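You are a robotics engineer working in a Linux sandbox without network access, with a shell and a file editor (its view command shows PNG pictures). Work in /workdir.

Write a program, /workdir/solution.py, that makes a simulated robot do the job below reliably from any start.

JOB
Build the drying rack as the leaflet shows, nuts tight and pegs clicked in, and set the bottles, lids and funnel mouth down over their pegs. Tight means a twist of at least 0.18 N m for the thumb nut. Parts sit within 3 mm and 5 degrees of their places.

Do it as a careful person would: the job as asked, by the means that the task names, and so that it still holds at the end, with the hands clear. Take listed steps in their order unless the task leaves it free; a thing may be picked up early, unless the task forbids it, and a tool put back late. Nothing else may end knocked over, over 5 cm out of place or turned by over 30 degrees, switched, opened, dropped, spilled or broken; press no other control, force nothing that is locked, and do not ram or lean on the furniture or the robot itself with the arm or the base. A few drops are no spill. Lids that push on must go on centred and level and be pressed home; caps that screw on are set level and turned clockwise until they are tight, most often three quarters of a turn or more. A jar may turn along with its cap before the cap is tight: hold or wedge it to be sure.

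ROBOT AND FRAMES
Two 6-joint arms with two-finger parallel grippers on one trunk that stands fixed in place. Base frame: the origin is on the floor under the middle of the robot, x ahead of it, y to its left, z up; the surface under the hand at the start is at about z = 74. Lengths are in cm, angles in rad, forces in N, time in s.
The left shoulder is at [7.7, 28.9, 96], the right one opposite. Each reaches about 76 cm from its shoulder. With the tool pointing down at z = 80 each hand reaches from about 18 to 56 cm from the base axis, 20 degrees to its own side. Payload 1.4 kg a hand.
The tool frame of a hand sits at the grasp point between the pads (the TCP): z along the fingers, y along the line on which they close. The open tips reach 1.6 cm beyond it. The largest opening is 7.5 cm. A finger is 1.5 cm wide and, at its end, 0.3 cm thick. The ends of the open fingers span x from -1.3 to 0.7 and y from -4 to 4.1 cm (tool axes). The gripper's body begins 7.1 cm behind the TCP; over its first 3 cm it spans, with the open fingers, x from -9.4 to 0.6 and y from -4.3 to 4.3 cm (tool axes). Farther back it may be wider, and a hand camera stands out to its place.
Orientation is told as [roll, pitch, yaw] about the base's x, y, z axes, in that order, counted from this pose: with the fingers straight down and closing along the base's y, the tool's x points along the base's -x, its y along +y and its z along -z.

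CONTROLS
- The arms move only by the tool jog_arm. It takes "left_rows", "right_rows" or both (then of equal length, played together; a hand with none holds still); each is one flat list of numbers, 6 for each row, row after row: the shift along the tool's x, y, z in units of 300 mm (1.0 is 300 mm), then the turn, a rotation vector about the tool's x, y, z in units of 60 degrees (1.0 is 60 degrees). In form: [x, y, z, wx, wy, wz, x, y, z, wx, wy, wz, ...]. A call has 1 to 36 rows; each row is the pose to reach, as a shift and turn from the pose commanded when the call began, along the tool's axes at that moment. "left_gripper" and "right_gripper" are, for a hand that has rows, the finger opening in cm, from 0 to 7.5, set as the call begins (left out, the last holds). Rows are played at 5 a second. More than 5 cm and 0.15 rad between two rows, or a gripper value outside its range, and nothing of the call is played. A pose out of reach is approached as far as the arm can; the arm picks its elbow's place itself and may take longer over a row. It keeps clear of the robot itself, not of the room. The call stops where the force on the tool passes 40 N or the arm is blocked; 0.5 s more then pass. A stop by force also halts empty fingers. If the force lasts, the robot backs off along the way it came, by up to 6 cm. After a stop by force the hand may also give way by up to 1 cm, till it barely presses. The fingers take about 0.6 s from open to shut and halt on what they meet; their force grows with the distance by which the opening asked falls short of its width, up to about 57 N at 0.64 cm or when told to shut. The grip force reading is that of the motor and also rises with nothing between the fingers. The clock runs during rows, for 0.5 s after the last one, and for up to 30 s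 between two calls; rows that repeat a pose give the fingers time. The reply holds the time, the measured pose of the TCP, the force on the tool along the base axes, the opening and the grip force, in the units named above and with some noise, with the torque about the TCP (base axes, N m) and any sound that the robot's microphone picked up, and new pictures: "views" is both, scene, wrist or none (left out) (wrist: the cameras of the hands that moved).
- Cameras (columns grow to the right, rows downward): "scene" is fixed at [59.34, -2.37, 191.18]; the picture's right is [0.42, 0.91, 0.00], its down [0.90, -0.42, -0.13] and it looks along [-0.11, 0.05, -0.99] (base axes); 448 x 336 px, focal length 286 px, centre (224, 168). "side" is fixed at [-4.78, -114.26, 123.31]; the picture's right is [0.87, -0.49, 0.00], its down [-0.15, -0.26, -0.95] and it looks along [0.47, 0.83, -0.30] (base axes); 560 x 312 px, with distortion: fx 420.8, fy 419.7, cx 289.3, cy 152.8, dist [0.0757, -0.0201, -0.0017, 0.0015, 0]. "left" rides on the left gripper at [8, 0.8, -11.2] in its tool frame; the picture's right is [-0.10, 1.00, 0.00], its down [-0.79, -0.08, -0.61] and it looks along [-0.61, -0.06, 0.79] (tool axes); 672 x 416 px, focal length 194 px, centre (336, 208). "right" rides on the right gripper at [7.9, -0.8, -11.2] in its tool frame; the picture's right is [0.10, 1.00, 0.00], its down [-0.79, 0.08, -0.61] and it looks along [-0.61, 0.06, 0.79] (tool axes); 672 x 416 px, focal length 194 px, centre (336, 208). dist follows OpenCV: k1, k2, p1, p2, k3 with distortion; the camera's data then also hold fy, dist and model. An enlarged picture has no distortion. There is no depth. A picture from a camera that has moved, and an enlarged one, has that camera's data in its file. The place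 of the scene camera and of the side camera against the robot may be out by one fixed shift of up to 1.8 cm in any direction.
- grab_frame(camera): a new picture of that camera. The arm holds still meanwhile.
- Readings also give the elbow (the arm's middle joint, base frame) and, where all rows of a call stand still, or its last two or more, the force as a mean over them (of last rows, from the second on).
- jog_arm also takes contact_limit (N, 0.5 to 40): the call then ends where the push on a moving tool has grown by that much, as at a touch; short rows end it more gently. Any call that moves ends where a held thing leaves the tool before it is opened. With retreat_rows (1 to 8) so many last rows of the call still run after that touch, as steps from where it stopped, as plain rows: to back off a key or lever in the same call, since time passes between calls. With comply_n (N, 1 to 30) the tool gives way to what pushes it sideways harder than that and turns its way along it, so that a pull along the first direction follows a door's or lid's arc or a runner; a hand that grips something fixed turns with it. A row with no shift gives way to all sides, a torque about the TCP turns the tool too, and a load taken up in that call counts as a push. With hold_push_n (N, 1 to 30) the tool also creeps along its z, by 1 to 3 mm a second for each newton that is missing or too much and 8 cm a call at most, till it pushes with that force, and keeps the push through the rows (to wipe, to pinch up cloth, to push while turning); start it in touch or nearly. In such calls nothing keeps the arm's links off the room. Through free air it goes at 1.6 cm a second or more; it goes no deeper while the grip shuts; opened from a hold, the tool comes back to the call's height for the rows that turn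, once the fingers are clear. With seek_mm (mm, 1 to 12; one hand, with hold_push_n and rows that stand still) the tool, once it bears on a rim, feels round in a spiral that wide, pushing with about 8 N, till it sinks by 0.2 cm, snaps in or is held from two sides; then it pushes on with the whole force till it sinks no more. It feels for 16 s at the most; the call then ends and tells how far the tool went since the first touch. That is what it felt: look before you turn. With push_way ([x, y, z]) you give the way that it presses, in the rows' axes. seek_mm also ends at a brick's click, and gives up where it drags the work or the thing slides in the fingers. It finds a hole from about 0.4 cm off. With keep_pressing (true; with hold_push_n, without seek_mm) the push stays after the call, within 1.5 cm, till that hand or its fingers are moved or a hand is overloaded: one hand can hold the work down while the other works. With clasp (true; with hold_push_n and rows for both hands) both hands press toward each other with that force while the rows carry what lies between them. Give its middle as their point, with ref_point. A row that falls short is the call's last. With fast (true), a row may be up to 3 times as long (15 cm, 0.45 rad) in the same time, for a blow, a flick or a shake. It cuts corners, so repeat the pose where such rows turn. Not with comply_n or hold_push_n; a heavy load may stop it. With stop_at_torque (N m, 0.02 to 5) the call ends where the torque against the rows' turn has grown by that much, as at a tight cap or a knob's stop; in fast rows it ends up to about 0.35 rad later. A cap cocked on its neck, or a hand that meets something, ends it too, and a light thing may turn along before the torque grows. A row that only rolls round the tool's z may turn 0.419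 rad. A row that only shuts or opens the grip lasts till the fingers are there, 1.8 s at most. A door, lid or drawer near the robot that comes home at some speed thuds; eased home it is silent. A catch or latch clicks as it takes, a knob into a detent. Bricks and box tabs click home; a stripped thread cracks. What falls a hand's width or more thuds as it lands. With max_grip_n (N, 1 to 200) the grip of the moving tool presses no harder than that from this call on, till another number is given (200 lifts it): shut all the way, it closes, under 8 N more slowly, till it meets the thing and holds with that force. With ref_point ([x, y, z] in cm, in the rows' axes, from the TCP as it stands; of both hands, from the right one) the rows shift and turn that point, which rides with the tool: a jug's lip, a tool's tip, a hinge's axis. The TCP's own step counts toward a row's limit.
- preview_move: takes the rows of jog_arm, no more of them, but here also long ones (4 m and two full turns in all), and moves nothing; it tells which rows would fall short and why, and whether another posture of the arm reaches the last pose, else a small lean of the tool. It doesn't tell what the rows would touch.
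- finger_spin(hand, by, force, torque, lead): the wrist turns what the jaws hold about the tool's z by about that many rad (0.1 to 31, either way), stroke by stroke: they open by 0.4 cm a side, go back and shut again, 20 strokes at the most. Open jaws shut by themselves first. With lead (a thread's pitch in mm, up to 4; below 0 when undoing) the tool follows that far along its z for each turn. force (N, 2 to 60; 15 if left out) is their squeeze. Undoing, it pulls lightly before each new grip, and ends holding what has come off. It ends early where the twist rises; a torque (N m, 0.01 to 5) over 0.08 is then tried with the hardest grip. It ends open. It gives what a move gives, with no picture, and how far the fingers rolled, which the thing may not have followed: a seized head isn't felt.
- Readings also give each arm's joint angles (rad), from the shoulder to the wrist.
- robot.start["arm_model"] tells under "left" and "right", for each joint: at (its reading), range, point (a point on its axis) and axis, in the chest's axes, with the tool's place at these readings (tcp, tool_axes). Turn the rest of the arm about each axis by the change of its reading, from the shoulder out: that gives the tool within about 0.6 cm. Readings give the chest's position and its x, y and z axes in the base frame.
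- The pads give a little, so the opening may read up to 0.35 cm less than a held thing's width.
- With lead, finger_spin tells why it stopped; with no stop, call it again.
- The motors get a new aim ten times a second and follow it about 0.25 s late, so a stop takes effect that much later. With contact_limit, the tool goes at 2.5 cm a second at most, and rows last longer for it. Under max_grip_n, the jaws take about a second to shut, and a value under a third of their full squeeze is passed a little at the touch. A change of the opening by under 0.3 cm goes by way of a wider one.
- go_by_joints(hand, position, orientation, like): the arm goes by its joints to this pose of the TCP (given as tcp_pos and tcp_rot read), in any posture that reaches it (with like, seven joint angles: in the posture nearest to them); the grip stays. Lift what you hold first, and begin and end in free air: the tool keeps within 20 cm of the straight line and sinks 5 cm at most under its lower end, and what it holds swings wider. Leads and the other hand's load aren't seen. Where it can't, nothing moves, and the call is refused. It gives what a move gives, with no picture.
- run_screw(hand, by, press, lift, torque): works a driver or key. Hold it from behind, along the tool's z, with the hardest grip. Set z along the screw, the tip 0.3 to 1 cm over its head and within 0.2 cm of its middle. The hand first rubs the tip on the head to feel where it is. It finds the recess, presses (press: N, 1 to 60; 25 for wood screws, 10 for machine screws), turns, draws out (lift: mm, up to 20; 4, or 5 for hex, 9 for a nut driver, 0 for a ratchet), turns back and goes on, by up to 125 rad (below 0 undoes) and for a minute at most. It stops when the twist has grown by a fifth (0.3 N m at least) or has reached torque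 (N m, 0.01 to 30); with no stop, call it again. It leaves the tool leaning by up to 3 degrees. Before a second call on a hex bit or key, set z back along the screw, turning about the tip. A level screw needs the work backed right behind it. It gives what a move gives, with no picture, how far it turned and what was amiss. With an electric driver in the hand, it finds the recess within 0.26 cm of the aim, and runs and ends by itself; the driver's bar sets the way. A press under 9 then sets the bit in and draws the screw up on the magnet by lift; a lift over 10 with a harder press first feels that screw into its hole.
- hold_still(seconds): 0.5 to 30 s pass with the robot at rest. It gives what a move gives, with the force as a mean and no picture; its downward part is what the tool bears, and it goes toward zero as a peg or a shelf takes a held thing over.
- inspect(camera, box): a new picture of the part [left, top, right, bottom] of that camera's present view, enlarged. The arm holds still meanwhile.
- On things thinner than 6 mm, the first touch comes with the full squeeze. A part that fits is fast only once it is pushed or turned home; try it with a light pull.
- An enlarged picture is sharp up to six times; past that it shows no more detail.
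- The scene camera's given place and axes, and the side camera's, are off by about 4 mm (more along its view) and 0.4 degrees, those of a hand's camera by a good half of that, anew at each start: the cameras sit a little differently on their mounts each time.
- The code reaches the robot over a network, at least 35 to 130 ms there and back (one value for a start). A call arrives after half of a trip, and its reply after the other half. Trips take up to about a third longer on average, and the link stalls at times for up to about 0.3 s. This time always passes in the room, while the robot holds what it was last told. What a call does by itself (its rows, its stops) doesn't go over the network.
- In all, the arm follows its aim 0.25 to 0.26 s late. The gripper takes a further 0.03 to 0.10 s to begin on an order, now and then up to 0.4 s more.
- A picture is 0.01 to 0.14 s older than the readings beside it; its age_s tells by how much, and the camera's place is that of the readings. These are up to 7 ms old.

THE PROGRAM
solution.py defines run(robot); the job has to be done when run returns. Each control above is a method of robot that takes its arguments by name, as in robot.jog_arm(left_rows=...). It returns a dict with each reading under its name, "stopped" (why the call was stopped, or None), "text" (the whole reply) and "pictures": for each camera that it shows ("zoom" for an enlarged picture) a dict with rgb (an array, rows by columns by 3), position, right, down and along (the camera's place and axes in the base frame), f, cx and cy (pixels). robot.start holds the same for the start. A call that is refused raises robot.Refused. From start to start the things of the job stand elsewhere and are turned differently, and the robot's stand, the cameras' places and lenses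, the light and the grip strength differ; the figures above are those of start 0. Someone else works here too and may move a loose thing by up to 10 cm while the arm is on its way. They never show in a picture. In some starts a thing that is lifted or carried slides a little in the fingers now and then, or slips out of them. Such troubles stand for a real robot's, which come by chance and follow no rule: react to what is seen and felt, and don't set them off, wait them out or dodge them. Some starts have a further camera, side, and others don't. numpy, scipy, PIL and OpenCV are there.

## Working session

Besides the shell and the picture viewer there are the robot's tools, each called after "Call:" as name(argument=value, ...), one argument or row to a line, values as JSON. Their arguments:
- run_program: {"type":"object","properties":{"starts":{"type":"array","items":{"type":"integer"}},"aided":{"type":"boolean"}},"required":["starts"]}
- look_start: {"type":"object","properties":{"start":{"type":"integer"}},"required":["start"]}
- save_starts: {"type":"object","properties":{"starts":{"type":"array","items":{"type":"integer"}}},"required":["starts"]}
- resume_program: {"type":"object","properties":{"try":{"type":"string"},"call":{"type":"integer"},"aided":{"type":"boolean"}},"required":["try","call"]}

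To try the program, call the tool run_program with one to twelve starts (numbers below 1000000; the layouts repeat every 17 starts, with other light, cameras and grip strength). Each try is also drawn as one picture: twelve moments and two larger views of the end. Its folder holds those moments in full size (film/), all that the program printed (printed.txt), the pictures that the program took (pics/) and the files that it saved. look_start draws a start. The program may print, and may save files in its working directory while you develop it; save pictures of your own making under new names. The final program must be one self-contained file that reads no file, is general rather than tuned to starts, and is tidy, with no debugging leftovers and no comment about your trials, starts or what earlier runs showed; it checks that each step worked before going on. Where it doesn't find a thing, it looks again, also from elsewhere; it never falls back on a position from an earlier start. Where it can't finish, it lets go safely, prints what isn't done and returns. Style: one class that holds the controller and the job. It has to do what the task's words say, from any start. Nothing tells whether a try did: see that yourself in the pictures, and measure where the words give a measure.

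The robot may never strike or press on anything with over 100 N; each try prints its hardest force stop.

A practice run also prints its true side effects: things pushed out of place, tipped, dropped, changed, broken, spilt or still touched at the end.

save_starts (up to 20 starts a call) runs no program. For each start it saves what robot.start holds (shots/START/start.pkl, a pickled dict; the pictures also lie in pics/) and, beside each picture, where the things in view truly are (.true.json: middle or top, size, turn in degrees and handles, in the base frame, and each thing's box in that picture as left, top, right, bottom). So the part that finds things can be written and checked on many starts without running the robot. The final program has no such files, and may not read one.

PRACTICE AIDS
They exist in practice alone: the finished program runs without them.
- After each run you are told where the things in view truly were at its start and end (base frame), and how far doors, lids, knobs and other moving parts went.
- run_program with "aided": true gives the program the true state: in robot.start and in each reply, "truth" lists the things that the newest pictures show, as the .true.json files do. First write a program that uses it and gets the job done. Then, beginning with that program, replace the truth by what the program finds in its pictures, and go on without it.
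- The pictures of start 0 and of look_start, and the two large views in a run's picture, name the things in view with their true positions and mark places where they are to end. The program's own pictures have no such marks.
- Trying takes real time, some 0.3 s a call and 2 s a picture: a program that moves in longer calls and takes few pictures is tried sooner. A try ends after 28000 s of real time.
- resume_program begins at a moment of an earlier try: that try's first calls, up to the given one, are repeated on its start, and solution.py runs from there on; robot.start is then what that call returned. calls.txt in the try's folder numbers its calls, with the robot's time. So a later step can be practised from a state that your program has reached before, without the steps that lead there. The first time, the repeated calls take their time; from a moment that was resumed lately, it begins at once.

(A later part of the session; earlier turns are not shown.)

```bash
cd /workdir; d=$(ls -d runs/*_start13 | tail -1); cut -c1-150 $d/out.txt | grep -v "travel\|\] ~\|settle\|gauge\|examine\|SAVED"
```

```text
[1362s #0] STEP 10 funnel
[1362s #0] move funnel left 0.8 final [55.3 36.05 74.71] [[ 0.61 0. -0.79] [-0.32 0. 5.56]]
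[1380s #9] at grasp [-0.06 0.03 -0.03 0.07 0.03 -0.15]
[1383s #11] shut 1.48 1.58
[1385s #13] move funnel left 0.1 final [55.61 35.94 77.98] [[ 0.62 0.01 -0.79] [-0.21 -0.02 5.58]]
[1393s #17] (94) rack deck score 0.64 285 moved [-0.4 -0.17 -0.06 0.33 -0.18 0.33]
[1393s #17] miss 6.95 [-0.24 -0.24 0.26 -0.19 -0.25 0.19]
[1396s #20] (96) rack deck score 0.54 280 moved [ 0.09 0. -0.1 -0.11 0.1 -0.31]
[1396s #20] miss 1.2 [ 0.11 -0.15 -0.13 0.26 0.09 -0.41]
[1404s #26] set down [-0.05 -0.05 -0.09 -0.12 0.01 0.27]
[1408s #31] (97) rack deck score 0.61 270 moved [ 0.01 0. 0.1 -0.05 -0.3 0.24]
[1408s #31] (98) check funnel score 0.77 90 moved [ 0.07 0.01 0.02 -0.22 -0.23 -0.05]
[1408s #31] sits funnel [ 0.09 -0.06 -0.02] [-0.37 0.24]
[1408s #31] STEP 11 bottle
[1408s #31] move bottle right 4.1 [[-0. -1. 0. ] [27.75 -8.85 76.11]] [ 35.4 -28.24 76.74] [[-1. 0. -0. ] [ 0.2 0. 5.12]]
[1433s #34] unsteady [ 0.19 -0.01 0.07]
[1434s #36] MISHAP the bottle is not where it was
[1499s #106] again deck 0.552 [ 0.09 -0.05 0.02 -0. 0. -0. ]
[1499s #106] again block 0.571 [-0.02 0. 0.06 -0. 0. -0. ]
[1499s #106] still there funnel placed 0.646 437 [ 0.03 -0.01 -0.08 0.34 0.15 -0.85]
[1499s #106] still there lid loose 0.566 536 [-0.07 -0.13 0.16 -0.82 0.91 -1.5 ]
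[1499s #106] still there lid loose 0.505 550 [ 0.02 -0.03 0.05 -0.9 -1.78 0.74]
[1499s #106] still there lid loose 0.524 486 [ 0.05 0.04 0.05 1.13 -0.34 -0.77]
[1499s #106] still there bottle loose 0.441 355 [-0.01 -0.01 -0. -0.47 -1.08 0.03]
[1499s #106] still there bottle loose 0.459 387 [-0.08 0.01 0.04 -2.34 0.31 0.1 ]
[1499s #106] still there bottle loose 0.392 383 [ 0.03 -0.09 -0.12 -0.8 0.15 -0.64]
[1499s #106] still there bottle loose 0.001 401 [-0.06 0.04 0.09 -0.26 -0.35 0. ]
[1499s #106] bottle True [ 31.5 -28.5] [ 35.33 -28.24 76.78] [-1. 0. -0.] 5 391 0.46 0.31
[1499s #106] bottle True [ 54.75 -64. ] [ 59.65 -64.3 76.61] [-1. 0.02 0.05] 5 390 0.06 0.06
[1499s #106] bottle True [ 12. -49.25] [ 16.82 -49.49 76.43] [-1. -0.02 0. ] 1 83 0.0 0.0
[1499s #106] bottle True [ 37.5 -64.25] [ 42.2 -64.55 76.46] [-1. -0.01 -0.02] 5 351 0.06 0.06
[1499s #106] bottle True [ 14. -46.25] [ 18.85 -46.23 76.41] [-1. 0. -0.] 1 64 0.0 0.0
[1499s #106] bottle True [ 31. -39.5] [ 35.46 -40.08 76.37] [-1. -0.06 0.05] 4 215 0.03 0.03
[1499s #106] bottle False [ 31.5 -28.5] [ 35.33 -28.23 76.78] [-1. 0. -0.] 5 393 0.46 0.27
[1499s #106] bottle False [ 54.75 -64. ] [ 49.57 -64.34 76.61] [1. 0.02 0.04] 5 384 0.06 0.02
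[1499s #106] bottle False [ 12. -49.25] [ 12.27 -49.18 82.8 ] [ 0. 0. -1.] 1 77 0.0 -0.08
[1499s #106] bottle False [ 37.5 -64.25] [ 32.13 -64.6 76.39] [1. 0.01 0.01] 5 339 0.06 0.02
[1499s #106] bottle False [ 14. -46.25] [ 14.67 -51.24 76.44] [0.09 1. 0. ] 1 70 0.03 -0.01
[1499s #106] bottle False [ 31. -39.5] [ 31.6 -36.51 76.46] [ 0.09 -1. -0. ] 4 118 0.08 0.04
[1499s #106] bottle True [40.5 -7. ] [44.89 -7.21 78.58] [-1. 0.03 -0.05] 5 336 0.03 0.03
[1499s #106] bottle True [40. 0.25] [44.68 0.45 78.79] [-0.99 -0.11 -0.07] 5 331 0.03 0.03
[1499s #106] bottle True [ 46.25 -18.75] [ 50.79 -18.16 78.85] [-1. 0. -0.04] 5 385 0.02 0.02
[1499s #106] bottle True [29.75 5.5 ] [34.67 5.75 79.15] [-1. 0.04 0.02] 5 397 0.01 0.01
[1499s #106] bottle True [67.25 9.25] [71.97 9.19 78.45] [-1. 0.06 0. ] 5 237 0.04 0.04
[1499s #106] bottle False [40.5 -7. ] [44.7 -5.46 78.39] [-0.94 -0.31 -0.1 ] 5 308 0.05 0.01
[1499s #106] bottle False [40. 0.25] [44.33 -1.99 78.32] [-0.87 0.48 -0.08] 5 292 0.03 -0.01
[1499s #106] bottle False [ 46.25 -18.75] [ 41.8 -18.55 78.72] [ 0.97 0.23 -0.08] 5 379 0.04 -0.0
[1499s #106] bottle False [29.75 5.5 ] [30.41 5.57 85.79] [-0.01 0.01 -1. ] 5 361 0.07 -0.01
[1499s #106] bottle False [67.25 9.25] [65.08 4.46 78.67] [0.48 0.86 0.17] 5 350 0.1 0.06
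[1499s #106] STEP 11 bottle
[1499s #106] move bottle right 4.1 [[-0. -1. 0. ] [27.75 -8.85 76.11]] [ 35.33 -28.24 76.78] [[-0.97 0. 0.26] [ 0.26 0. 5.06]]
[1542s #116] at grasp [-0.01 -0.03 0.15 0.08 0.07 -0.13]
[1544s #118] shut 4.06 4.24
[1546s #120] move bottle right 4.1 [[-0. -1. 0. ] [27.75 -8.85 76.11]] [ 35.86 -28.2 80.15] [[-0.97 -0. 0.26] [ 0.1 0.05 5.05]]
[1560s #124] set down [ 0.09 0.04 -0.04 0.22 0.01 -0.17]
[1564s #127] move bottle right 0.9 final [27.75 -8.85 76.11] [[ 0.87 0. -0.5 ] [-0.3 0. 4.75]]
[1575s #130] unsteady [ 0.1 -0.2 0.05]
[1576s #132] MISHAP the bottle is not where it was
[1620s #175] unsteady [ 0.02 0.2 -0.03]
[1648s #204] again deck 0.512 [-0.03 0.01 0.05 0. 0. -0. ]
[1648s #204] again block 0.536 [ 0.01 0.01 -0.01 -0. -0. 0. ]
[1648s #204] still there funnel placed 0.549 411 [ 0. -0. 0.01 -0.08 -0.26 0.22]
[1648s #204] still there lid loose 0.446 440 [ 0.13 0.1 -0.24 0.72 -1.42 0.32]
[1648s #204] still there lid loose 0.541 468 [-0.01 0.06 -0.04 1.87 1.14 -0.82]
[1648s #204] still there lid loose 0.565 550 [-0.05 -0.03 -0.09 -1.85 0.73 0.64]
[1648s #204] still there bottle loose 0.478 330 [-0.03 0.04 0.08 -0.6 -0.09 0.17]
[1648s #204] still there bottle loose 0.386 416 [-0.04 0.04 0.07 -1.24 0.74 0.14]
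[1648s #204] still there bottle loose 0.491 310 [-0.13 -0.17 0.04 0.4 4.75 0.08]
[1648s #204] STEP 11 bottle
[1648s #204] move bottle right 1.3 final [27.62 -9.02 76.15] [[ 0.97 0. -0.26] [-0.26 0. 7. ]]
[1670s #206] unsteady [ 0.04 -0.16 0.04]
[1671s #208] MISHAP the bottle is not where it was
[1739s #278] again deck 0.519 [ 0.02 -0.01 -0.03 -0. -0. 0. ]
[1739s #278] again block 0.555 [ 0.01 -0.01 -0.05 0. 0. -0. ]
[1739s #278] still there funnel placed 0.575 426 [-0.04 -0.01 0.06 0.48 -0.52 -0.77]
[1739s #278] still there lid loose 0.589 518 [-0.04 0.05 0.02 -0.37 0.84 -1.14]
[1739s #278] still there lid loose 0.556 450 [-0.04 -0.08 -0.12 -1.69 0.8 -0.37]
[1739s #278] still there lid loose 0.537 528 [ 0.03 0.03 -0. 1.06 -0.61 2.23]
[1739s #278] still there bottle loose 0.4 363 [ 0.02 -0.04 -0.04 2.07 1.23 -0.12]
[1739s #278] still there bottle loose 0.327 392 [ 0.04 0.01 0.11 -1.85 -2.82 0.09]
[1739s #278] still there bottle loose 0.512 411 [-0.01 -0.03 0.02 -0.12 1.89 -0.35]
[1739s #278] still there bottle loose 0.006 390 [-0.1 0.05 -0.14 -0.31 -1.18 0.05]
[1739s #278] bottle True [ 27.75 -14. ] [ 32.57 -13.88 76.41] [-1. 0.05 0. ] 5 422 0.0 0.0
[1739s #278] bottle True [ 48. -64.25] [ 52.69 -64.42 76.41] [-1. -0.01 -0.01] 5 328 0.06 0.06
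[1739s #278] bottle True [ 12. -57.5] [ 16.8 -57.87 76.61] [-1. -0.01 0. ] 2 132 0.03 0.03
[1739s #278] bottle True [ 47.75 -78. ] [ 52.96 -77.97 76.47] [-1. 0.01 0.01] 4 301 0.01 0.01
[1739s #278] bottle True [ 44. -78.] [ 49. -77.86 76.38] [-1. 0.06 -0.01] 5 388 0.0 0.0
[1739s #278] bottle True [ 37.75 -64.25] [ 43.17 -64.5 76.51] [-1. 0.01 0.02] 5 350 0.06 0.06
[1739s #278] bottle True [ 14. -50.25] [ 18.79 -50.2 76.41] [-1. 0.01 -0. ] 2 130 0.0 0.0
[1739s #278] bottle True [ 52.25 -27.5 ] [ 56.66 -26.92 76.45] [-1. 0.01 -0. ] 5 351 0.02 0.02
[1739s #278] bottle False [ 27.75 -14. ] [27.61 -9.06 76.17] [-0. -1. -0.01] 5 409 0.51 0.17
[1739s #278] bottle False [ 48. -64.25] [ 48.48 -64.36 74.61] [0. 0. 1.] 5 290 0.1 0.06
[1739s #278] bottle False [ 12. -57.5] [ 12.59 -57.33 82.79] [ 0. 0. -1.] 2 119 0.04 -0.04
[1739s #278] bottle False [ 47.75 -78. ] [ 44.92 -81.82 76.09] [ 0.44 0.9 -0.02] 4 316 0.01 -0.03
[1739s #278] bottle False [ 44. -78.] [ 45.31 -81.64 76.47] [-0.6 0.8 -0. ] 5 382 0.05 0.01
[1739s #278] bottle False [ 37.75 -64.25] [ 31.68 -64.46 76.61] [1. 0. 0.] 5 374 0.06 0.02
[1739s #278] bottle False [ 14. -50.25] [ 14.02 -48.65 73.85] [-0. 0. 1.] 2 126 0.06 0.02
[1739s #278] bottle False [ 52.25 -27.5 ] [ 50.63 -23.42 76.49] [-0.01 -1. 0.04] 5 355 0.09 0.05
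[1739s #278] bottle True [40.5 -6.75] [44.74 -6.77 78.9 ] [-1. 0.06 -0.02] 5 362 0.02 0.02
[1739s #278] bottle True [40. 0.25] [44.46 0.57 78.74] [-1. 0.07 -0.03] 5 335 0.02 0.02
[1739s #278] bottle True [ 46.25 -18.75] [ 51.15 -19.14 78.76] [-1. -0.07 -0.04] 5 382 0.02 0.02
[1739s #278] bottle True [29.75 6. ] [34.87 5.99 78.81] [-1. 0.01 -0.01] 5 342 0.02 0.02
[1739s #278] bottle True [ 50. -12.] [ 54.91 -11.77 79.25] [-1. -0. -0.01] 5 300 0.0 0.0
[1739s #278] bottle True [67.25 9.25] [72.27 8.99 78.81] [-0.99 -0.11 0.03] 5 215 0.04 0.04
[1739s #278] bottle False [40.5 -6.75] [43.88 -2.17 78.76] [-0.45 -0.89 -0.01] 5 371 0.04 -0.0
[1739s #278] bottle False [40. 0.25] [44.32 -1.84 78.52] [-0.89 0.45 -0.09] 5 327 0.03 -0.01
[1739s #278] bottle False [ 46.25 -18.75] [ 41.7 -21.29 79.43] [0.98 0.21 0.02] 5 410 0.03 -0.01
[1739s #278] bottle False [29.75 6. ] [30.3 5.44 85.49] [-0. 0. -1.] 5 314 0.08 0.0
[1739s #278] bottle False [ 50. -12.] [ 52.97 -15.96 79.01] [-0.32 0.95 -0.03] 5 332 0.01 -0.03
[1739s #278] bottle False [67.25 9.25] [72.07 6.5 78.82] [-0.8 0.59 0.07] 5 235 0.1 0.06
[1739s #278] STEP 11 bottle
[1739s #278] move bottle right 4.0 [[ 0. 1. 0. ] [ 30.5 -33.9 76.71]] [ 35.46 -35.87 76.86] [[-0.97 0. 0.26] [ 0.26 0. 5.06]]
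[1779s #286] at grasp [-0. 0.1 0.08 -0.05 -0.03 0.17]
[1782s #288] shut 4.01 4.24
[1784s #290] move bottle right 3.9 [[ 0. 1. 0. ] [ 30.5 -33.9 76.71]] [ 35.84 -36.08 79.96] [[-0.97 0. 0.26] [ 0.17 -0.07 5.07]]
[1802s #297] set down [ 0.18 -0.15 0.2 -0.42 -0.49 -0.04]
[1806s #300] move bottle left 0.9 final [ 30.5 -33.9 76.71] [[-0.61 0. -0.79] [-0.08 0. 5.18]]
[1827s #310] at grasp [-0.09 0.02 -0.04 0.12 -0.04 -0.15]
[1829s #312] shut 3.97 4.24
[1832s #314] move bottle left 0.7 final [ 29.75 -33.96 80.38] [[-0.62 0.01 -0.78] [-0.21 0.04 5.17]]
[1842s #318] unsteady [-0. -0.18 -0.01]
[1843s #321] (118) rack deck score 0.65 696 moved [ 0.03 -0.14 0.02 -0.16 0.11 0.19]
[1843s #321] miss 6.95 [ 0.03 -0.17 0.18 -0.09 -0.18 0.14]
[1847s #324] (120) rack deck score 0.65 685 moved [-0.01 0.05 0.01 0.1 -0.15 -0.01]
[1847s #324] miss 1.2 [-0.02 0.17 0.02 0.32 -0.08 -0.15]
[1851s #327] set down [ 0.02 0.03 -0.23 0.09 -0.11 -0.05]
[1856s #332] (121) rack deck score 0.66 651 moved [-0.04 -0.03 0.11 0.04 0.03 -0.13]
[1856s #332] (122) check bottle score 0.7 65 moved [-0.04 -0.05 -0.07 0.08 0.14 -0.02]
[1856s #332] sits bottle [ 0.03 0.05 -0.35] [-0.12 -0.12]
[1856s #332] STEP 12 bottle
[1856s #332] move bottle right 4.8 [[ 0. 0. 1. ] [ 31.75 -43.75 74.6 ]] [ 35.49 -43.54 76.71] [[-0.97 0. -0.26] [ 1.05 0. 8.68]]
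[1874s #340] at grasp [-0.07 -0.1 0.06 -0. -0.01 -0.35]
[1877s #342] shut 4.04 4.24
[1879s #344] move bottle right 2.9 [[ 0. 0. 1. ] [ 31.75 -43.75 74.6 ]] [ 35.91 -44.02 80.03] [[-0.97 0.01 -0.26] [ 0.98 -0.02 8.64]]
[1889s #346] unsteady [-0.15 -0.14 -0.06]
[1898s #354] set down [ 0.04 -0.14 0.07 -0.07 0.14 -0.06]
[1902s #357] move bottle right 0.2 final [ 31.75 -43.75 74.6 ] [[ 0.38 0. -0.92] [-0.31 0. 4.96]]
[1910s #359] unsteady [0.17 0.09 0.03]
[1918s #366] at grasp [ 0.08 0.12 0.08 0.02 -0.2 0.09]
[1920s #368] shut 4.06 4.24
[1922s #370] move bottle right 0.1 final [ 32.15 -43. 78.2 ] [[ 0.38 0. -0.92] [-0.31 -0.08 4.91]]
[1930s #374] (134) rack deck score 0.63 607 moved [-0.03 0.17 -0.08 0.31 -0.08 -0.1 ]
[1930s #374] miss 6.95 [-0.14 0.39 -0.67 0.26 0.06 -0.05]
[1934s #377] (137) rack deck score 0.56 438 moved [ 0.06 0.07 -0.03 0.09 0.18 0.02]
[1934s #377] miss 1.2 [ 0.19 0.26 0.14 0.32 -0.5 0.01]
[1941s #383] set down [ 0.01 -0.1 -0.13 -0.12 -0.01 -0.18]
[1946s #388] (138) rack deck score 0.57 440 moved [ 0. 0.01 0.09 0.31 -0.06 -0.02]
[1946s #388] (139) check bottle score 0.39 81 moved [ 0.01 -0.01 0.04 -1.02 0.27 0.28]
[1946s #388] sits bottle [ 0. -0.04 -0.2 ] [1.29 0.18]
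[1946s #388] MISHAP the bottle does not sit right
[2010s #456] again deck 0.324 [-0.01 -0.27 -0.06 -0.01 0. 0. ]
[2010s #456] again block 0.573 [-0.03 0. 0.07 -0. 0. -0. ]
[2010s #456] still there funnel placed 0.518 394 [-0. -0.26 -0. 0.71 0.56 -0.38]
[2010s #456] still there lid loose 0.509 538 [-0.15 -0.17 0.25 -0.93 1.22 -1.94]
[2010s #456] still there lid loose 0.524 550 [ 0.04 -0.04 0.16 -1.61 -1.24 0.2 ]
[2010s #456] still there lid loose 0.533 485 [-0.02 -0.01 0.13 0.89 -0.58 2.06]
[2010s #456] still there bottle loose 0.463 342 [ 0.03 -0.18 0.02 0.52 -0.57 -0.62]
[2010s #456] still there bottle placed 0.458 390 [-0.09 0.62 0.44 -0.73 0.39 -1.55]
[2010s #456] still there bottle loose 0.0 0 [0. 0. 0. 0. 0. 0.]
[2010s #456] bottle True [ 27.25 -14.25] [ 32.18 -15.37 76.52] [-1. -0.07 0.04] 5 423 0.03 0.03
[2010s #456] bottle True [ 52.75 -64. ] [ 57.53 -64.36 76.48] [-1. 0. 0.01] 5 354 0.06 0.06
[2010s #456] bottle True [ 12. -49.25] [ 16.74 -49.42 76.43] [-1. -0.02 0. ] 1 83 0.0 0.0
[2010s #456] bottle True [ 47. -64.5] [ 51.66 -64.44 76.37] [-1. -0.01 -0.01] 5 333 0.05 0.05
[2010s #456] bottle True [ 14. -46.25] [ 18.68 -46.31 76.41] [-1. -0.02 0. ] 1 64 0.0 0.0
[2010s #456] bottle True [ 37.5 -64.25] [ 42.13 -64.49 76.47] [-1. -0.01 -0.01] 5 350 0.06 0.06
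[2010s #456] bottle True [ 52.25 -27. ] [ 56.71 -27.07 76.27] [-1. -0.01 -0.01] 5 333 0.01 0.01
[2010s #456] bottle True [ 15. -44.25] [ 19.78 -44.26 76.41] [-1. 0. 0.] 2 108 0.03 0.03
[2010s #456] bottle False [ 27.25 -14.25] [27.15 -9.07 76.23] [-0.01 -1. 0. ] 5 402 0.5 0.16
[2010s #456] bottle False [ 52.75 -64. ] [ 48.09 -64.38 76.54] [1. 0.02 0.03] 5 352 0.06 0.02
[2010s #456] bottle False [ 12. -49.25] [ 15.82 -46.8 76.41] [-0.89 -0.45 -0. ] 1 84 0.0 -0.04
[2010s #456] bottle False [ 47. -64.5] [ 42.21 -64.43 76.46] [1. 0.01 0.02] 5 323 0.06 0.02
[2010s #456] bottle False [ 14. -46.25] [ 14.72 -51.24 76.44] [0.08 1. 0. ] 1 71 0.03 -0.01
[2010s #456] bottle False [ 37.5 -64.25] [ 31.97 -64.56 76.37] [1. 0.01 0.02] 5 338 0.06 0.02
[2010s #456] bottle False [ 52.25 -27. ] [ 50.65 -32.35 76.54] [-0.02 1. 0.03] 5 330 0.05 0.01
[2010s #456] bottle False [ 15. -44.25] [ 15.2 -42.42 74.6 ] [-0. 0. 1.] 2 91 0.08 0.04
[2010s #456] bottle True [40.5 -7. ] [44.88 -7.43 78.74] [-1. 0.07 -0.02] 5 322 0.02 0.02
[2010s #456] bottle True [40. 0.25] [44.58 0.43 78.9 ] [-0.99 -0.11 -0.08] 5 322 0.03 0.03
[2010s #456] bottle True [ 46.25 -19. ] [ 50.91 -18.19 78.19] [-1. 0.04 -0.01] 5 346 0.03 0.03
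[2010s #456] bottle True [29.75 5.5 ] [34.72 6.03 79.13] [-1. -0.01 0. ] 5 402 0.01 0.01
[2010s #456] bottle True [67.25 9.25] [71.77 9.29 78.5 ] [-1. 0.06 -0.01] 5 246 0.03 0.03
[2010s #456] bottle False [40.5 -7. ] [44.28 -4.27 79.23] [-0.85 -0.49 -0.21] 5 299 0.05 0.01
[2010s #456] bottle False [40. 0.25] [37.57 3.59 79.27] [ 0.66 -0.74 0.13] 5 318 0.03 -0.01
[2010s #456] bottle False [ 46.25 -19. ] [ 42.29 -18.81 77.83] [ 0.95 0.27 -0.12] 5 294 0.05 0.01
[2010s #456] bottle False [29.75 5.5 ] [30.38 5.54 85.79] [-0. 0.01 -1. ] 5 363 0.07 -0.01
[2010s #456] bottle False [67.25 9.25] [67.57 9.17 76.41] [-0. -0.01 1. ] 5 352 0.07 0.03
[2010s #456] STEP 12 bottle
[2010s #456] move bottle left 0.1 final [47.12 -0.04 76.85] [[ 0.26 0. -0.97] [-0.29 0. 5. ]]
[2045s #462] at grasp [ 0.03 -0.02 0.05 -0.1 -0.01 0.25]
[2047s #464] shut 4.08 4.24
[2049s #466] move bottle left 0.0 final [47.05 -0.18 79.96] [[ 0.26 -0. -0.97] [-0.34 -0.01 4.94]]
[2057s #470] (146) rack deck score 0.28 664 moved [ 0.04 0.33 0.04 -0.07 0.52 0.29]
[2057s #470] (147) rack deck score 0.28 665 moved [ 0.03 0.33 0.09 -0.55 0.6 0.51]
[2057s #470] MISHAP the rack is not where it was
[2067s #475] set down [-0.22 0.19 -0.08 0.3 0.34 0.16]
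[2140s #546] again deck 0.22 [ 0.02 -0.15 -0.05 -0. 0. -0.01]
[2140s #546] again block 0.535 [ 0.01 0.01 -0.02 -0. -0. 0. ]
[2140s #546] still there funnel placed 0.373 338 [ 0.08 -0.71 0.06 2.53 0.61 -0.17]
[2140s #546] still there lid loose 0.383 440 [ 0.14 0.04 -0.23 -1.05 -0.69 0.38]
[2140s #546] still there lid loose 0.551 469 [-0. 0.12 -0.02 3.02 0.64 -0.3 ]
[2140s #546] still there lid loose 0.614 550 [-0.03 -0.05 -0.07 -1.86 1.22 0.58]
[2140s #546] still there bottle loose 0.405 311 [-0.33 0.34 0.12 -0.39 -0.22 2.06]
[2140s #546] still there bottle placed 0.243 400 [-0.2 1.46 0.86 -0.74 0.43 0.47]
[2140s #546] still there bottle loose 0.0 0 [ 0. 0. 0. -0. 0. -0.]
[2140s #546] bottle True [ 27.25 -14.25] [ 32.18 -15.62 76.7 ] [-1. -0.03 0.05] 5 391 0.04 0.04
[2140s #546] bottle True [ 50.5 -64.25] [ 54.86 -64.39 76.45] [-1. -0.01 -0.01] 5 412 0.06 0.06
[2140s #546] bottle True [ 12. -53.25] [ 16.76 -53.27 76.41] [-1. -0.01 0. ] 1 82 0.0 0.0
[2140s #546] bottle True [ 14. -49.25] [ 18.87 -49.25 76.44] [-1. 0.04 -0.02] 3 162 0.02 0.02
[2140s #546] bottle True [ 36.5 -64. ] [ 41.63 -64.38 76.51] [-1. -0. -0.] 5 353 0.05 0.05
[2140s #546] bottle True [ 15. -45.25] [ 19.73 -44.57 76.36] [-1. 0.05 -0. ] 3 155 0.02 0.02
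[2140s #546] bottle True [ 55.5 -26. ] [ 60.21 -26.47 76.29] [-1. 0.01 -0.02] 5 399 0.01 0.01
[2140s #546] bottle True [57.5 -4.25] [62.29 -4.24 76.44] [-1. 0. 0.] 5 382 0.0 0.0
[2140s #546] bottle True [ 16. -26.75] [ 20.8 -26.76 76.42] [-1. -0. 0.] 5 237 0.0 0.0
[2140s #546] bottle False [ 27.25 -14.25] [27.14 -9.02 76.21] [-0. -1. -0.01] 5 340 0.54 0.2
[2140s #546] bottle False [ 50.5 -64.25] [ 45.97 -64.44 76.4 ] [1. 0.01 0.01] 5 400 0.07 0.03
[2140s #546] bottle False [ 12. -53.25] [ 14.38 -49.05 76.41] [-0.5 -0.86 -0. ] 1 84 0.0 -0.04
[2140s #546] bottle False [ 14. -49.25] [ 12.98 -49.47 74.66] [ 0. -0. 1.] 3 130 0.08 0.04
[2140s #546] bottle False [ 36.5 -64. ] [ 31.17 -64.42 76.44] [1. 0.01 0.02] 5 359 0.06 0.02
[2140s #546] bottle False [ 15. -45.25] [ 15.13 -42.38 74.6 ] [-0. 0.01 1. ] 3 115 0.09 0.05
[2140s #546] bottle False [ 55.5 -26. ] [ 50.34 -26.23 75.97] [ 1. 0.01 -0.06] 5 407 0.01 -0.03
[2140s #546] bottle False [57.5 -4.25] [59.54 -8.15 76.33] [-0.4 0.92 0.01] 5 401 0.01 -0.03
[2140s #546] bottle False [ 16. -26.75] [ 14.45 -21.93 76.42] [ 0. -1. 0.02] 5 167 0.05 0.01
[2140s #546] bottle True [40.25 -6.75] [44.66 -6.74 78.91] [-0.99 0.1 -0.04] 5 374 0.03 0.03
[2140s #546] bottle True [40. 0.25] [44.6 -0.33 78.91] [-1. 0.02 -0.04] 5 372 0.02 0.02
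[2140s #546] bottle True [60.5 48. ] [65.7 47.52 78.81] [-1. -0.08 0.03] 4 334 0.03 0.03
[2140s #546] bottle True [47.75 6.75] [52.55 6.83 79.04] [-1. -0.08 -0.03] 5 349 0.04 0.04
[2140s #546] bottle True [29.75 6.25] [34.41 6. 78.94] [-1. 0.08 -0.01] 5 339 0.01 0.01
[2140s #546] bottle True [67.25 9.25] [72.02 9.15 78.86] [-0.99 -0.15 0. ] 5 269 0.06 0.06
[2140s #546] bottle False [40.25 -6.75] [ 40.54 -11.7 78.72] [ 0.16 0.99 -0.03] 5 371 0.03 -0.01
[2140s #546] bottle False [40. 0.25] [44.08 2.89 78.71] [-0.85 -0.52 -0.07] 5 359 0.03 -0.01
[2140s #546] bottle False [60.5 48. ] [60.46 48.04 85.41] [ 0. -0. -1.] 4 332 0.04 -0.04
[2140s #546] bottle False [47.75 6.75] [46.85 6.28 76.92] [-0.01 0. 1. ] 5 355 0.43 0.39
[2140s #546] bottle False [29.75 6.25] [30.46 6.02 85.8 ] [-0. 0. -1.] 5 349 0.06 -0.02
[2140s #546] bottle False [67.25 9.25] [72.01 6.61 78.82] [-0.82 0.57 0.04] 5 269 0.11 0.07
[2140s #546] STEP 10 funnel
[2140s #546] move funnel left 0.7 final [ 47.29 -12.08 76.97] [[ 0.61 0. -0.79] [-0.32 0. 5.56]]
[2181s #552] at grasp [ 0.04 0.02 -0.08 -0.09 -0.07 0.01]
[2183s #554] shut 1.53 1.58
[2185s #556] move funnel left 0.1 final [ 46.99 -12.35 79.79] [[ 0.62 0.01 -0.79] [-0.41 -0.03 5.53]]
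[2194s #560] (154) rack deck score 0.13 355 moved [-0.03 0.17 -0.11 0.2 0.4 0.05]
[2194s #560] (155) rack deck score 0.2 368 moved [-0.03 -0.32 -0.08 0.95 0.25 0.03]
[2194s #560] MISHAP the rack is not where it was
[2207s #565] set down [-0.06 -0.1 -0.05 -0.14 -0.01 -0.08]
[2277s #636] again deck 0.116 [ 0.04 -0.13 -0.05 -0. 0. -0. ]
[2277s #636] MISHAP the deck was not found
[2365s #703] again deck 0.109 [ 0.03 -0.05 -0.04 -0. 0. -0. ]
[2365s #703] MISHAP the deck was not found
[2457s #770] again deck 0.116 [ 0.01 -0.13 -0.02 -0. 0. -0. ]
[2457s #770] MISHAP the deck was not found
[2547s #837] again deck 0.116 [ 0.05 -0.06 -0.05 -0. 0.01 -0.01]
[2547s #837] MISHAP the deck was not found
[2635s #904] again deck 0.106 [ 0.02 -0.03 -0.03 0. 0. -0. ]
[2635s #904] again block 0.554 [-0.02 0. 0.05 -0. 0. -0. ]
[2635s #904] still there funnel loose 0.632 285 [ 0.11 -0.13 0.06 -0.32 -0.17 0.12]
[2635s #904] still there lid loose 0.543 538 [-0.09 -0.04 0.2 0.72 0.61 1.53]
[2635s #904] still there lid loose 0.51 550 [-0. -0.06 0.06 -1.55 -0.79 0.22]
[2635s #904] still there lid loose 0.516 484 [ 0.08 0.07 0.01 1.9 -1.19 0.22]
[2635s #904] still there bottle loose 0.473 332 [-0. 0.02 -0.02 0.32 -0.05 1.49]
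[2635s #904] still there bottle loose 0.5 325 [ 0.06 0.05 -0.08 0.11 0.08 0.07]
[2635s #904] bottle True [ 27.25 -14.25] [ 32.16 -15.42 76.62] [-1. -0.06 0.05] 5 429 0.03 0.03
[2635s #904] bottle True [ 53. -64.25] [ 58.23 -64.33 76.6 ] [-1. 0. 0.01] 5 363 0.07 0.07
[2635s #904] bottle True [ 12. -49.25] [ 16.75 -49.42 76.43] [-1. -0.02 0. ] 1 83 0.0 0.0
[2635s #904] bottle True [ 37.75 -64.25] [ 42.6 -64.58 76.5 ] [-1. -0.01 -0.02] 5 362 0.06 0.06
[2635s #904] bottle True [ 14. -46.25] [ 18.84 -46.22 76.41] [-1. 0.01 -0. ] 1 64 0.0 0.0
[2635s #904] bottle False [ 27.25 -14.25] [27.16 -9.06 76.26] [-0.01 -1. 0. ] 5 402 0.51 0.17
[2635s #904] bottle False [ 53. -64.25] [ 47.77 -64.42 76.45] [1. 0.01 0.02] 5 362 0.06 0.02
[2635s #904] bottle False [ 12. -49.25] [ 15.81 -46.8 76.41] [-0.89 -0.46 -0. ] 1 84 0.0 -0.04
[2635s #904] bottle False [ 37.75 -64.25] [ 32.11 -64.62 76.39] [1. 0.01 0.02] 5 351 0.05 0.01
[2635s #904] bottle False [ 14. -46.25] [ 14.65 -51.23 76.43] [0.09 1. 0. ] 1 70 0.03 -0.01
[2635s #904] bottle True [40. 0.] [44.69 -0.23 78.74] [-1. 0.02 -0.06] 5 295 0.02 0.02
[2635s #904] bottle True [43. -9.75] [47.99 -9.76 78.79] [-1. -0.03 -0.01] 5 317 0.01 0.01
[2635s #904] bottle True [40.25 -6.5 ] [44.84 -6.54 78.64] [-0.99 0.08 -0.07] 5 321 0.04 0.04
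[2635s #904] bottle True [29.75 5.5 ] [34.46 5.83 79.08] [-1. 0.03 0.01] 5 397 0.01 0.01
[2635s #904] bottle True [67.25 9.25] [71.96 9.32 78.5 ] [-1. 0.04 -0.02] 5 255 0.04 0.04
[2635s #904] bottle True [ 50. -11.5] [ 54.8 -11.5 78.91] [-1. -0. -0.] 1 37 0.0 0.0
[2635s #904] bottle False [40. 0.] [37.25 3.94 79.43] [ 0.64 -0.75 0.16] 5 317 0.04 -0.0
[2635s #904] bottle False [43. -9.75] [ 42.69 -10.01 76.79] [0.01 0. 1. ] 5 307 0.05 0.01
[2635s #904] bottle False [40.25 -6.5 ] [44.32 -4.25 78.93] [-0.86 -0.49 -0.16] 5 305 0.05 0.01
[2635s #904] bottle False [29.75 5.5 ] [30.36 5.61 85.82] [-0. 0.01 -1. ] 5 361 0.07 -0.01
[2635s #904] bottle False [67.25 9.25] [71.14 11.38 78.8 ] [-0.82 -0.55 0.16] 5 288 0.09 0.05
[2635s #904] bottle False [ 50. -11.5] [ 48.97 -15.82 78.83] [-0.02 1. 0. ] 1 42 0.06 0.02
[2635s #904] STEP 10 funnel
[2635s #904] move funnel right 0.8 final [ 47.23 -12.51 76.79] [[ 0.61 0. -0.79] [-0.32 0. 5.56]]
[2671s #910] at grasp [-0.08 0.04 0.04 0.11 -0.02 0.17]
[2673s #912] shut 1.5 1.58
[2675s #914] move funnel right 0.1 final [ 47.44 -12.36 79.89] [[ 0.61 -0. -0.79] [-0.34 0.03 5.56]]
[2682s #918] (161) rack deck score 0.08 687 moved [ 0.05 0.28 -0.14 0.04 0.24 0.11]
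[2682s #918] (162) rack deck score 0.08 676 moved [ 0.05 0.25 -0.11 -0.04 0.45 0. ]
[2682s #918] MISHAP the rack is not where it was
[2692s #923] set down [ 0.16 0. -0.07 -0.01 -0.25 0. ]
[2763s #994] again deck 0.092 [-0.04 0.19 -0.09 0. 0.01 -0.01]
[2763s #994] MISHAP the deck was not found
[2852s #1061] again deck 0.085 [-0.06 0.41 -0.01 0. 0. -0.01]
[2852s #1061] MISHAP the deck was not found
[2852s #1061] END
```

```bash
cd /workdir; wc -l src/*; ls runs | tail -5; cat dev/build.sh
```

```text
    45 src/10_head.py
    84 src/15_helpers.py
   135 src/17_shapes.py
    30 src/20_init.py
   208 src/30_arm.py
   216 src/40_vision.py
    90 src/45_calib.py
   140 src/50_find.py
   147 src/55_survey.py
   163 src/60_plan.py
   256 src/70_hand.py
   219 src/80_job.py
     3 src/99_run.py
  1736 total
034_start13
034_start5
035_start13
036_start13
037_start13
#!/bin/bash
# usage: build.sh [tail.py]  -> /workdir/solution.py ; always writes dev/sol.py (no tail)
cd /workdir; cat src/[0-9]*.py > dev/sol.py
if [ -n "$1" ]; then if [ "$1" = final ]; then cp dev/sol.py solution.py; else cat dev/sol.py "$@" > solution.py; fi; fi
python3 -m py_compile dev/sol.py
```

```bash
cd /workdir; cat src/10_head* src/15_helpers* src/20_init*
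```

```text
"""Builds the drying rack with two soft arms and puts the bottles, funnel and lids on it.

Lengths are in cm and angles in rad. Poses are 4 x 4 matrices in the base frame. A round part's
frame has its origin in the end that is to point down, and its z along the part.
"""
import itertools
from collections import Counter
from contextlib import suppress
from types import SimpleNamespace as Record

import cv2
import numpy as np
from scipy.optimize import least_squares
from scipy.spatial import ConvexHull
from scipy.spatial.transform import Rotation

DEG = np.pi / 180
UP = np.array([0.0, 0.0, 1.0])
TABLE = 74.0
CELL = 0.25
DICE = np.random.default_rng(0).standard_normal((600, 6)) * np.linspace(0, 1.4, 600)[:, None]
GRID = np.stack(np.meshgrid(np.arange(12, 88, CELL), np.arange(-78, 78, CELL), indexing="ij"), -1)

# The arms. Joints are counted alike on both: yaw, shoulder, elbow, wrist pitch, wrist yaw, roll.
SIDE = {"left": 1.0, "right": -1.0}
LINKS = np.array([[0, 0, 0], [2, 0, 0], [0, 0, 26.4], [24.5, 0, 6], [7.4, 0, 0], [0, 0, 0]], float)
JOINT_AXES = (2, 1, 1, 1, 2, 0)
JOINT_LOW = np.array([-1.9, -1.53, -1.06, -1.535, -1.535, -2.055])
JOINT_HIGH = np.array([1.9, 2.05, 1.48, 1.535, 1.535, 2.055])
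FLANGE = np.array([[0, 0, 1, 16.63], [0, 1, 0, 0], [-1, 0, 0, -4.4], [0, 0, 0, 1]], float)
FINGERS_DOWN = np.diag([-1.0, 1.0, -1.0])
LINK_MASSES = (0.0, 1.24, 0.85, 0.46, 0.35, 0.65)  # kg
STIFFNESS = np.array([80.0, 80.0, 80.0, 20.0, 20.0, 9.0])  # N m / rad
DEAD_BAND = np.array([0.23, 0.22, 0.24, 0.38, 0.34, 0.32]) * DEG  # of an unloaded joint, from its friction
LOAD_BAND = 0.06 * DEG  # added to that per N m
FLEX = np.array([0.0, 0.05, 0.1, 0.6, 0.6, 0.0]) * DEG  # unread bending per N m
YAW_PLAY = 0.16 * DEG  # unread backlash of the first joint, to either side
BASE_TILT = np.array([0, 0, 0, 0, -0.8 * DEG, 0])
PARKED = np.array([1.15, -0.25, 0.35, 1.25, 0.0, 0.0])
# From where a hand looks the table over: ahead of and beside the pan, height, yaw outward and tilt.
STATIONS = ((-19, 44, 95, 10, 0), (-5, 38, 94, 45, 25), (1, 34, 94, 0, 25), (-6, 28, 95, -65, 15), (-5, 18, 94, -20, 25),
            (-12, 14, 94, 45, 20), (-20, 16, 96, -15, 0))
CAMERAS = {"left": [7.96, 0.78, -11.21, -0.496, -0.548, 1.602], "right": [7.94, -0.79, -11.16, -0.533, -0.484, 1.415]}



def unit(v):
    return v / np.sqrt((v * v).sum(-1, keepdims=True) + 1e-24)


def turn(vector):
    """The rotation matrices of rotation vectors."""
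    return Rotation.from_rotvec(vector).as_matrix()


def frame(position=(0, 0, 0), rotation=np.eye(3)):
    """Poses from positions and rotation matrices."""
    position, rotation = np.asarray(position, float), np.asarray(rotation, float)
    pose = np.zeros(np.broadcast_shapes(position.shape[:-1], rotation.shape[:-2]) + (4, 4))
    pose[..., :3, :3], pose[..., :3, 3], pose[..., 3, 3] = rotation, position, 1
    return pose


def invert(pose):
    back = np.swapaxes(pose[..., :3, :3], -1, -2)
    return frame(-(back @ pose[..., :3, 3:])[..., 0], back)


def carry(pose, points):
    """Points given in a pose's frame, in the frame that the pose is given in."""
    points = np.asarray(points, float)
    moved = np.atleast_2d(points) @ np.swapaxes(pose[..., :3, :3], -1, -2) + pose[..., None, :3, 3]
    return moved[..., 0, :] if points.ndim == 1 else moved


def raised(pose, height):
    return frame(height * UP) @ pose


def nudged(pose, step):
    """A pose shifted by step[:3] and turned about its own origin by step[3:], in base axes."""
    step = np.asarray(step, float)
    return frame(pose[..., :3, 3] + step[..., :3], turn(step[..., 3:]) @ pose[..., :3, :3])


def difference(goal, pose):
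    """The step that nudges pose into goal."""
    spin = Rotation.from_matrix(goal[..., :3, :3] @ np.swapaxes(pose[..., :3, :3], -1, -2))
    return np.concatenate([goal[..., :3, 3] - pose[..., :3, 3], spin.as_rotvec()], -1)


def along(position, axis):
    """A pose whose z is the given axis."""
    axis = unit(np.asarray(axis, float))
    side = unit(np.cross([0, 1, 0] if abs(axis[2]) > 0.9 else UP, axis))
    return frame(position, np.stack([side, np.cross(axis, side), axis], 1))


def level(x, y, z, yaw=0.0):
    return frame([x, y, z], turn(yaw * UP))


def yaw_of(pose):
    return np.arctan2(pose[1, 0], pose[0, 0])


def spread(shift, spin, rise=None, yaw=None):
    """The covariance of a pose from its deviations: sideways, tilting, and up and about the vertical."""
    return np.diag(np.square([shift, shift, shift if rise is None else rise, spin, spin, spin if yaw is None else yaw]))


def swung(doubt, pivot, pose):
    """The covariance of a pose that rides on a pivot with this covariance."""
    lever = np.eye(6)
    lever[:3, 3:] = np.cross(np.eye(3), pose[:3, 3] - pivot[:3, 3]).T
    return lever @ doubt @ lever.T


def disc(radius):
    """A round patch of the grid's cells."""
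    return cv2.getStructuringElement(cv2.MORPH_ELLIPSE, (2 * round(radius / CELL) + 1,) * 2)


def peaks(values, apart, count, least):
    """The indices of the highest local maxima of a map."""
    tops = np.argwhere((values >= cv2.dilate(values, np.ones((2 * apart + 1,) * 2, np.uint8))) & (values > least))
    return tops[np.argsort(-values[tuple(tops.T)])[:count]]


class Failed(Exception):
    """A step of the job could not be done."""


class Mishap(Exception):
    """Something went otherwise than planned, and is worth another try."""


class DryingRack:
    """The controller and the job."""

    def __init__(self, robot):
        self.robot = robot
        self.arms = {name: Record(name=name, joints=np.zeros(6), offsets=np.zeros(6), base=np.zeros(6), mount=np.zeros(6), play=0.0,
                                  camera=nudged(np.eye(4), CAMERAS[name]), bias=np.zeros(6), drag=np.zeros(6), lean=np.zeros(6), held=None, adrift=False) for name in SIDE}
        self.heard = ""
        self.scene_error = np.zeros(6)
        self.things = [Record(kind="stand", pose=np.eye(4), state="fixed")]
        self.pan = self.deck = None
        self.done, self.rounds = {}, 0
        self.empty_places, self.tried, self.shunned = [], [], []
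        self.grasp_sets = {}
        self.lenses = {}
        self.read(robot.start)
        for name, arm in self.arms.items():
            arm.command, arm.play = arm.joints.copy(), 0.0
            self.lenses[name] = self.keep(robot.start["pictures"][name], arm)
            arm.lens_place = carry(invert(self.forward(name, arm.joints)), self.lenses[name].told[:3, 3])
        self.lenses["scene"] = self.keep(robot.start["pictures"]["scene"])
```

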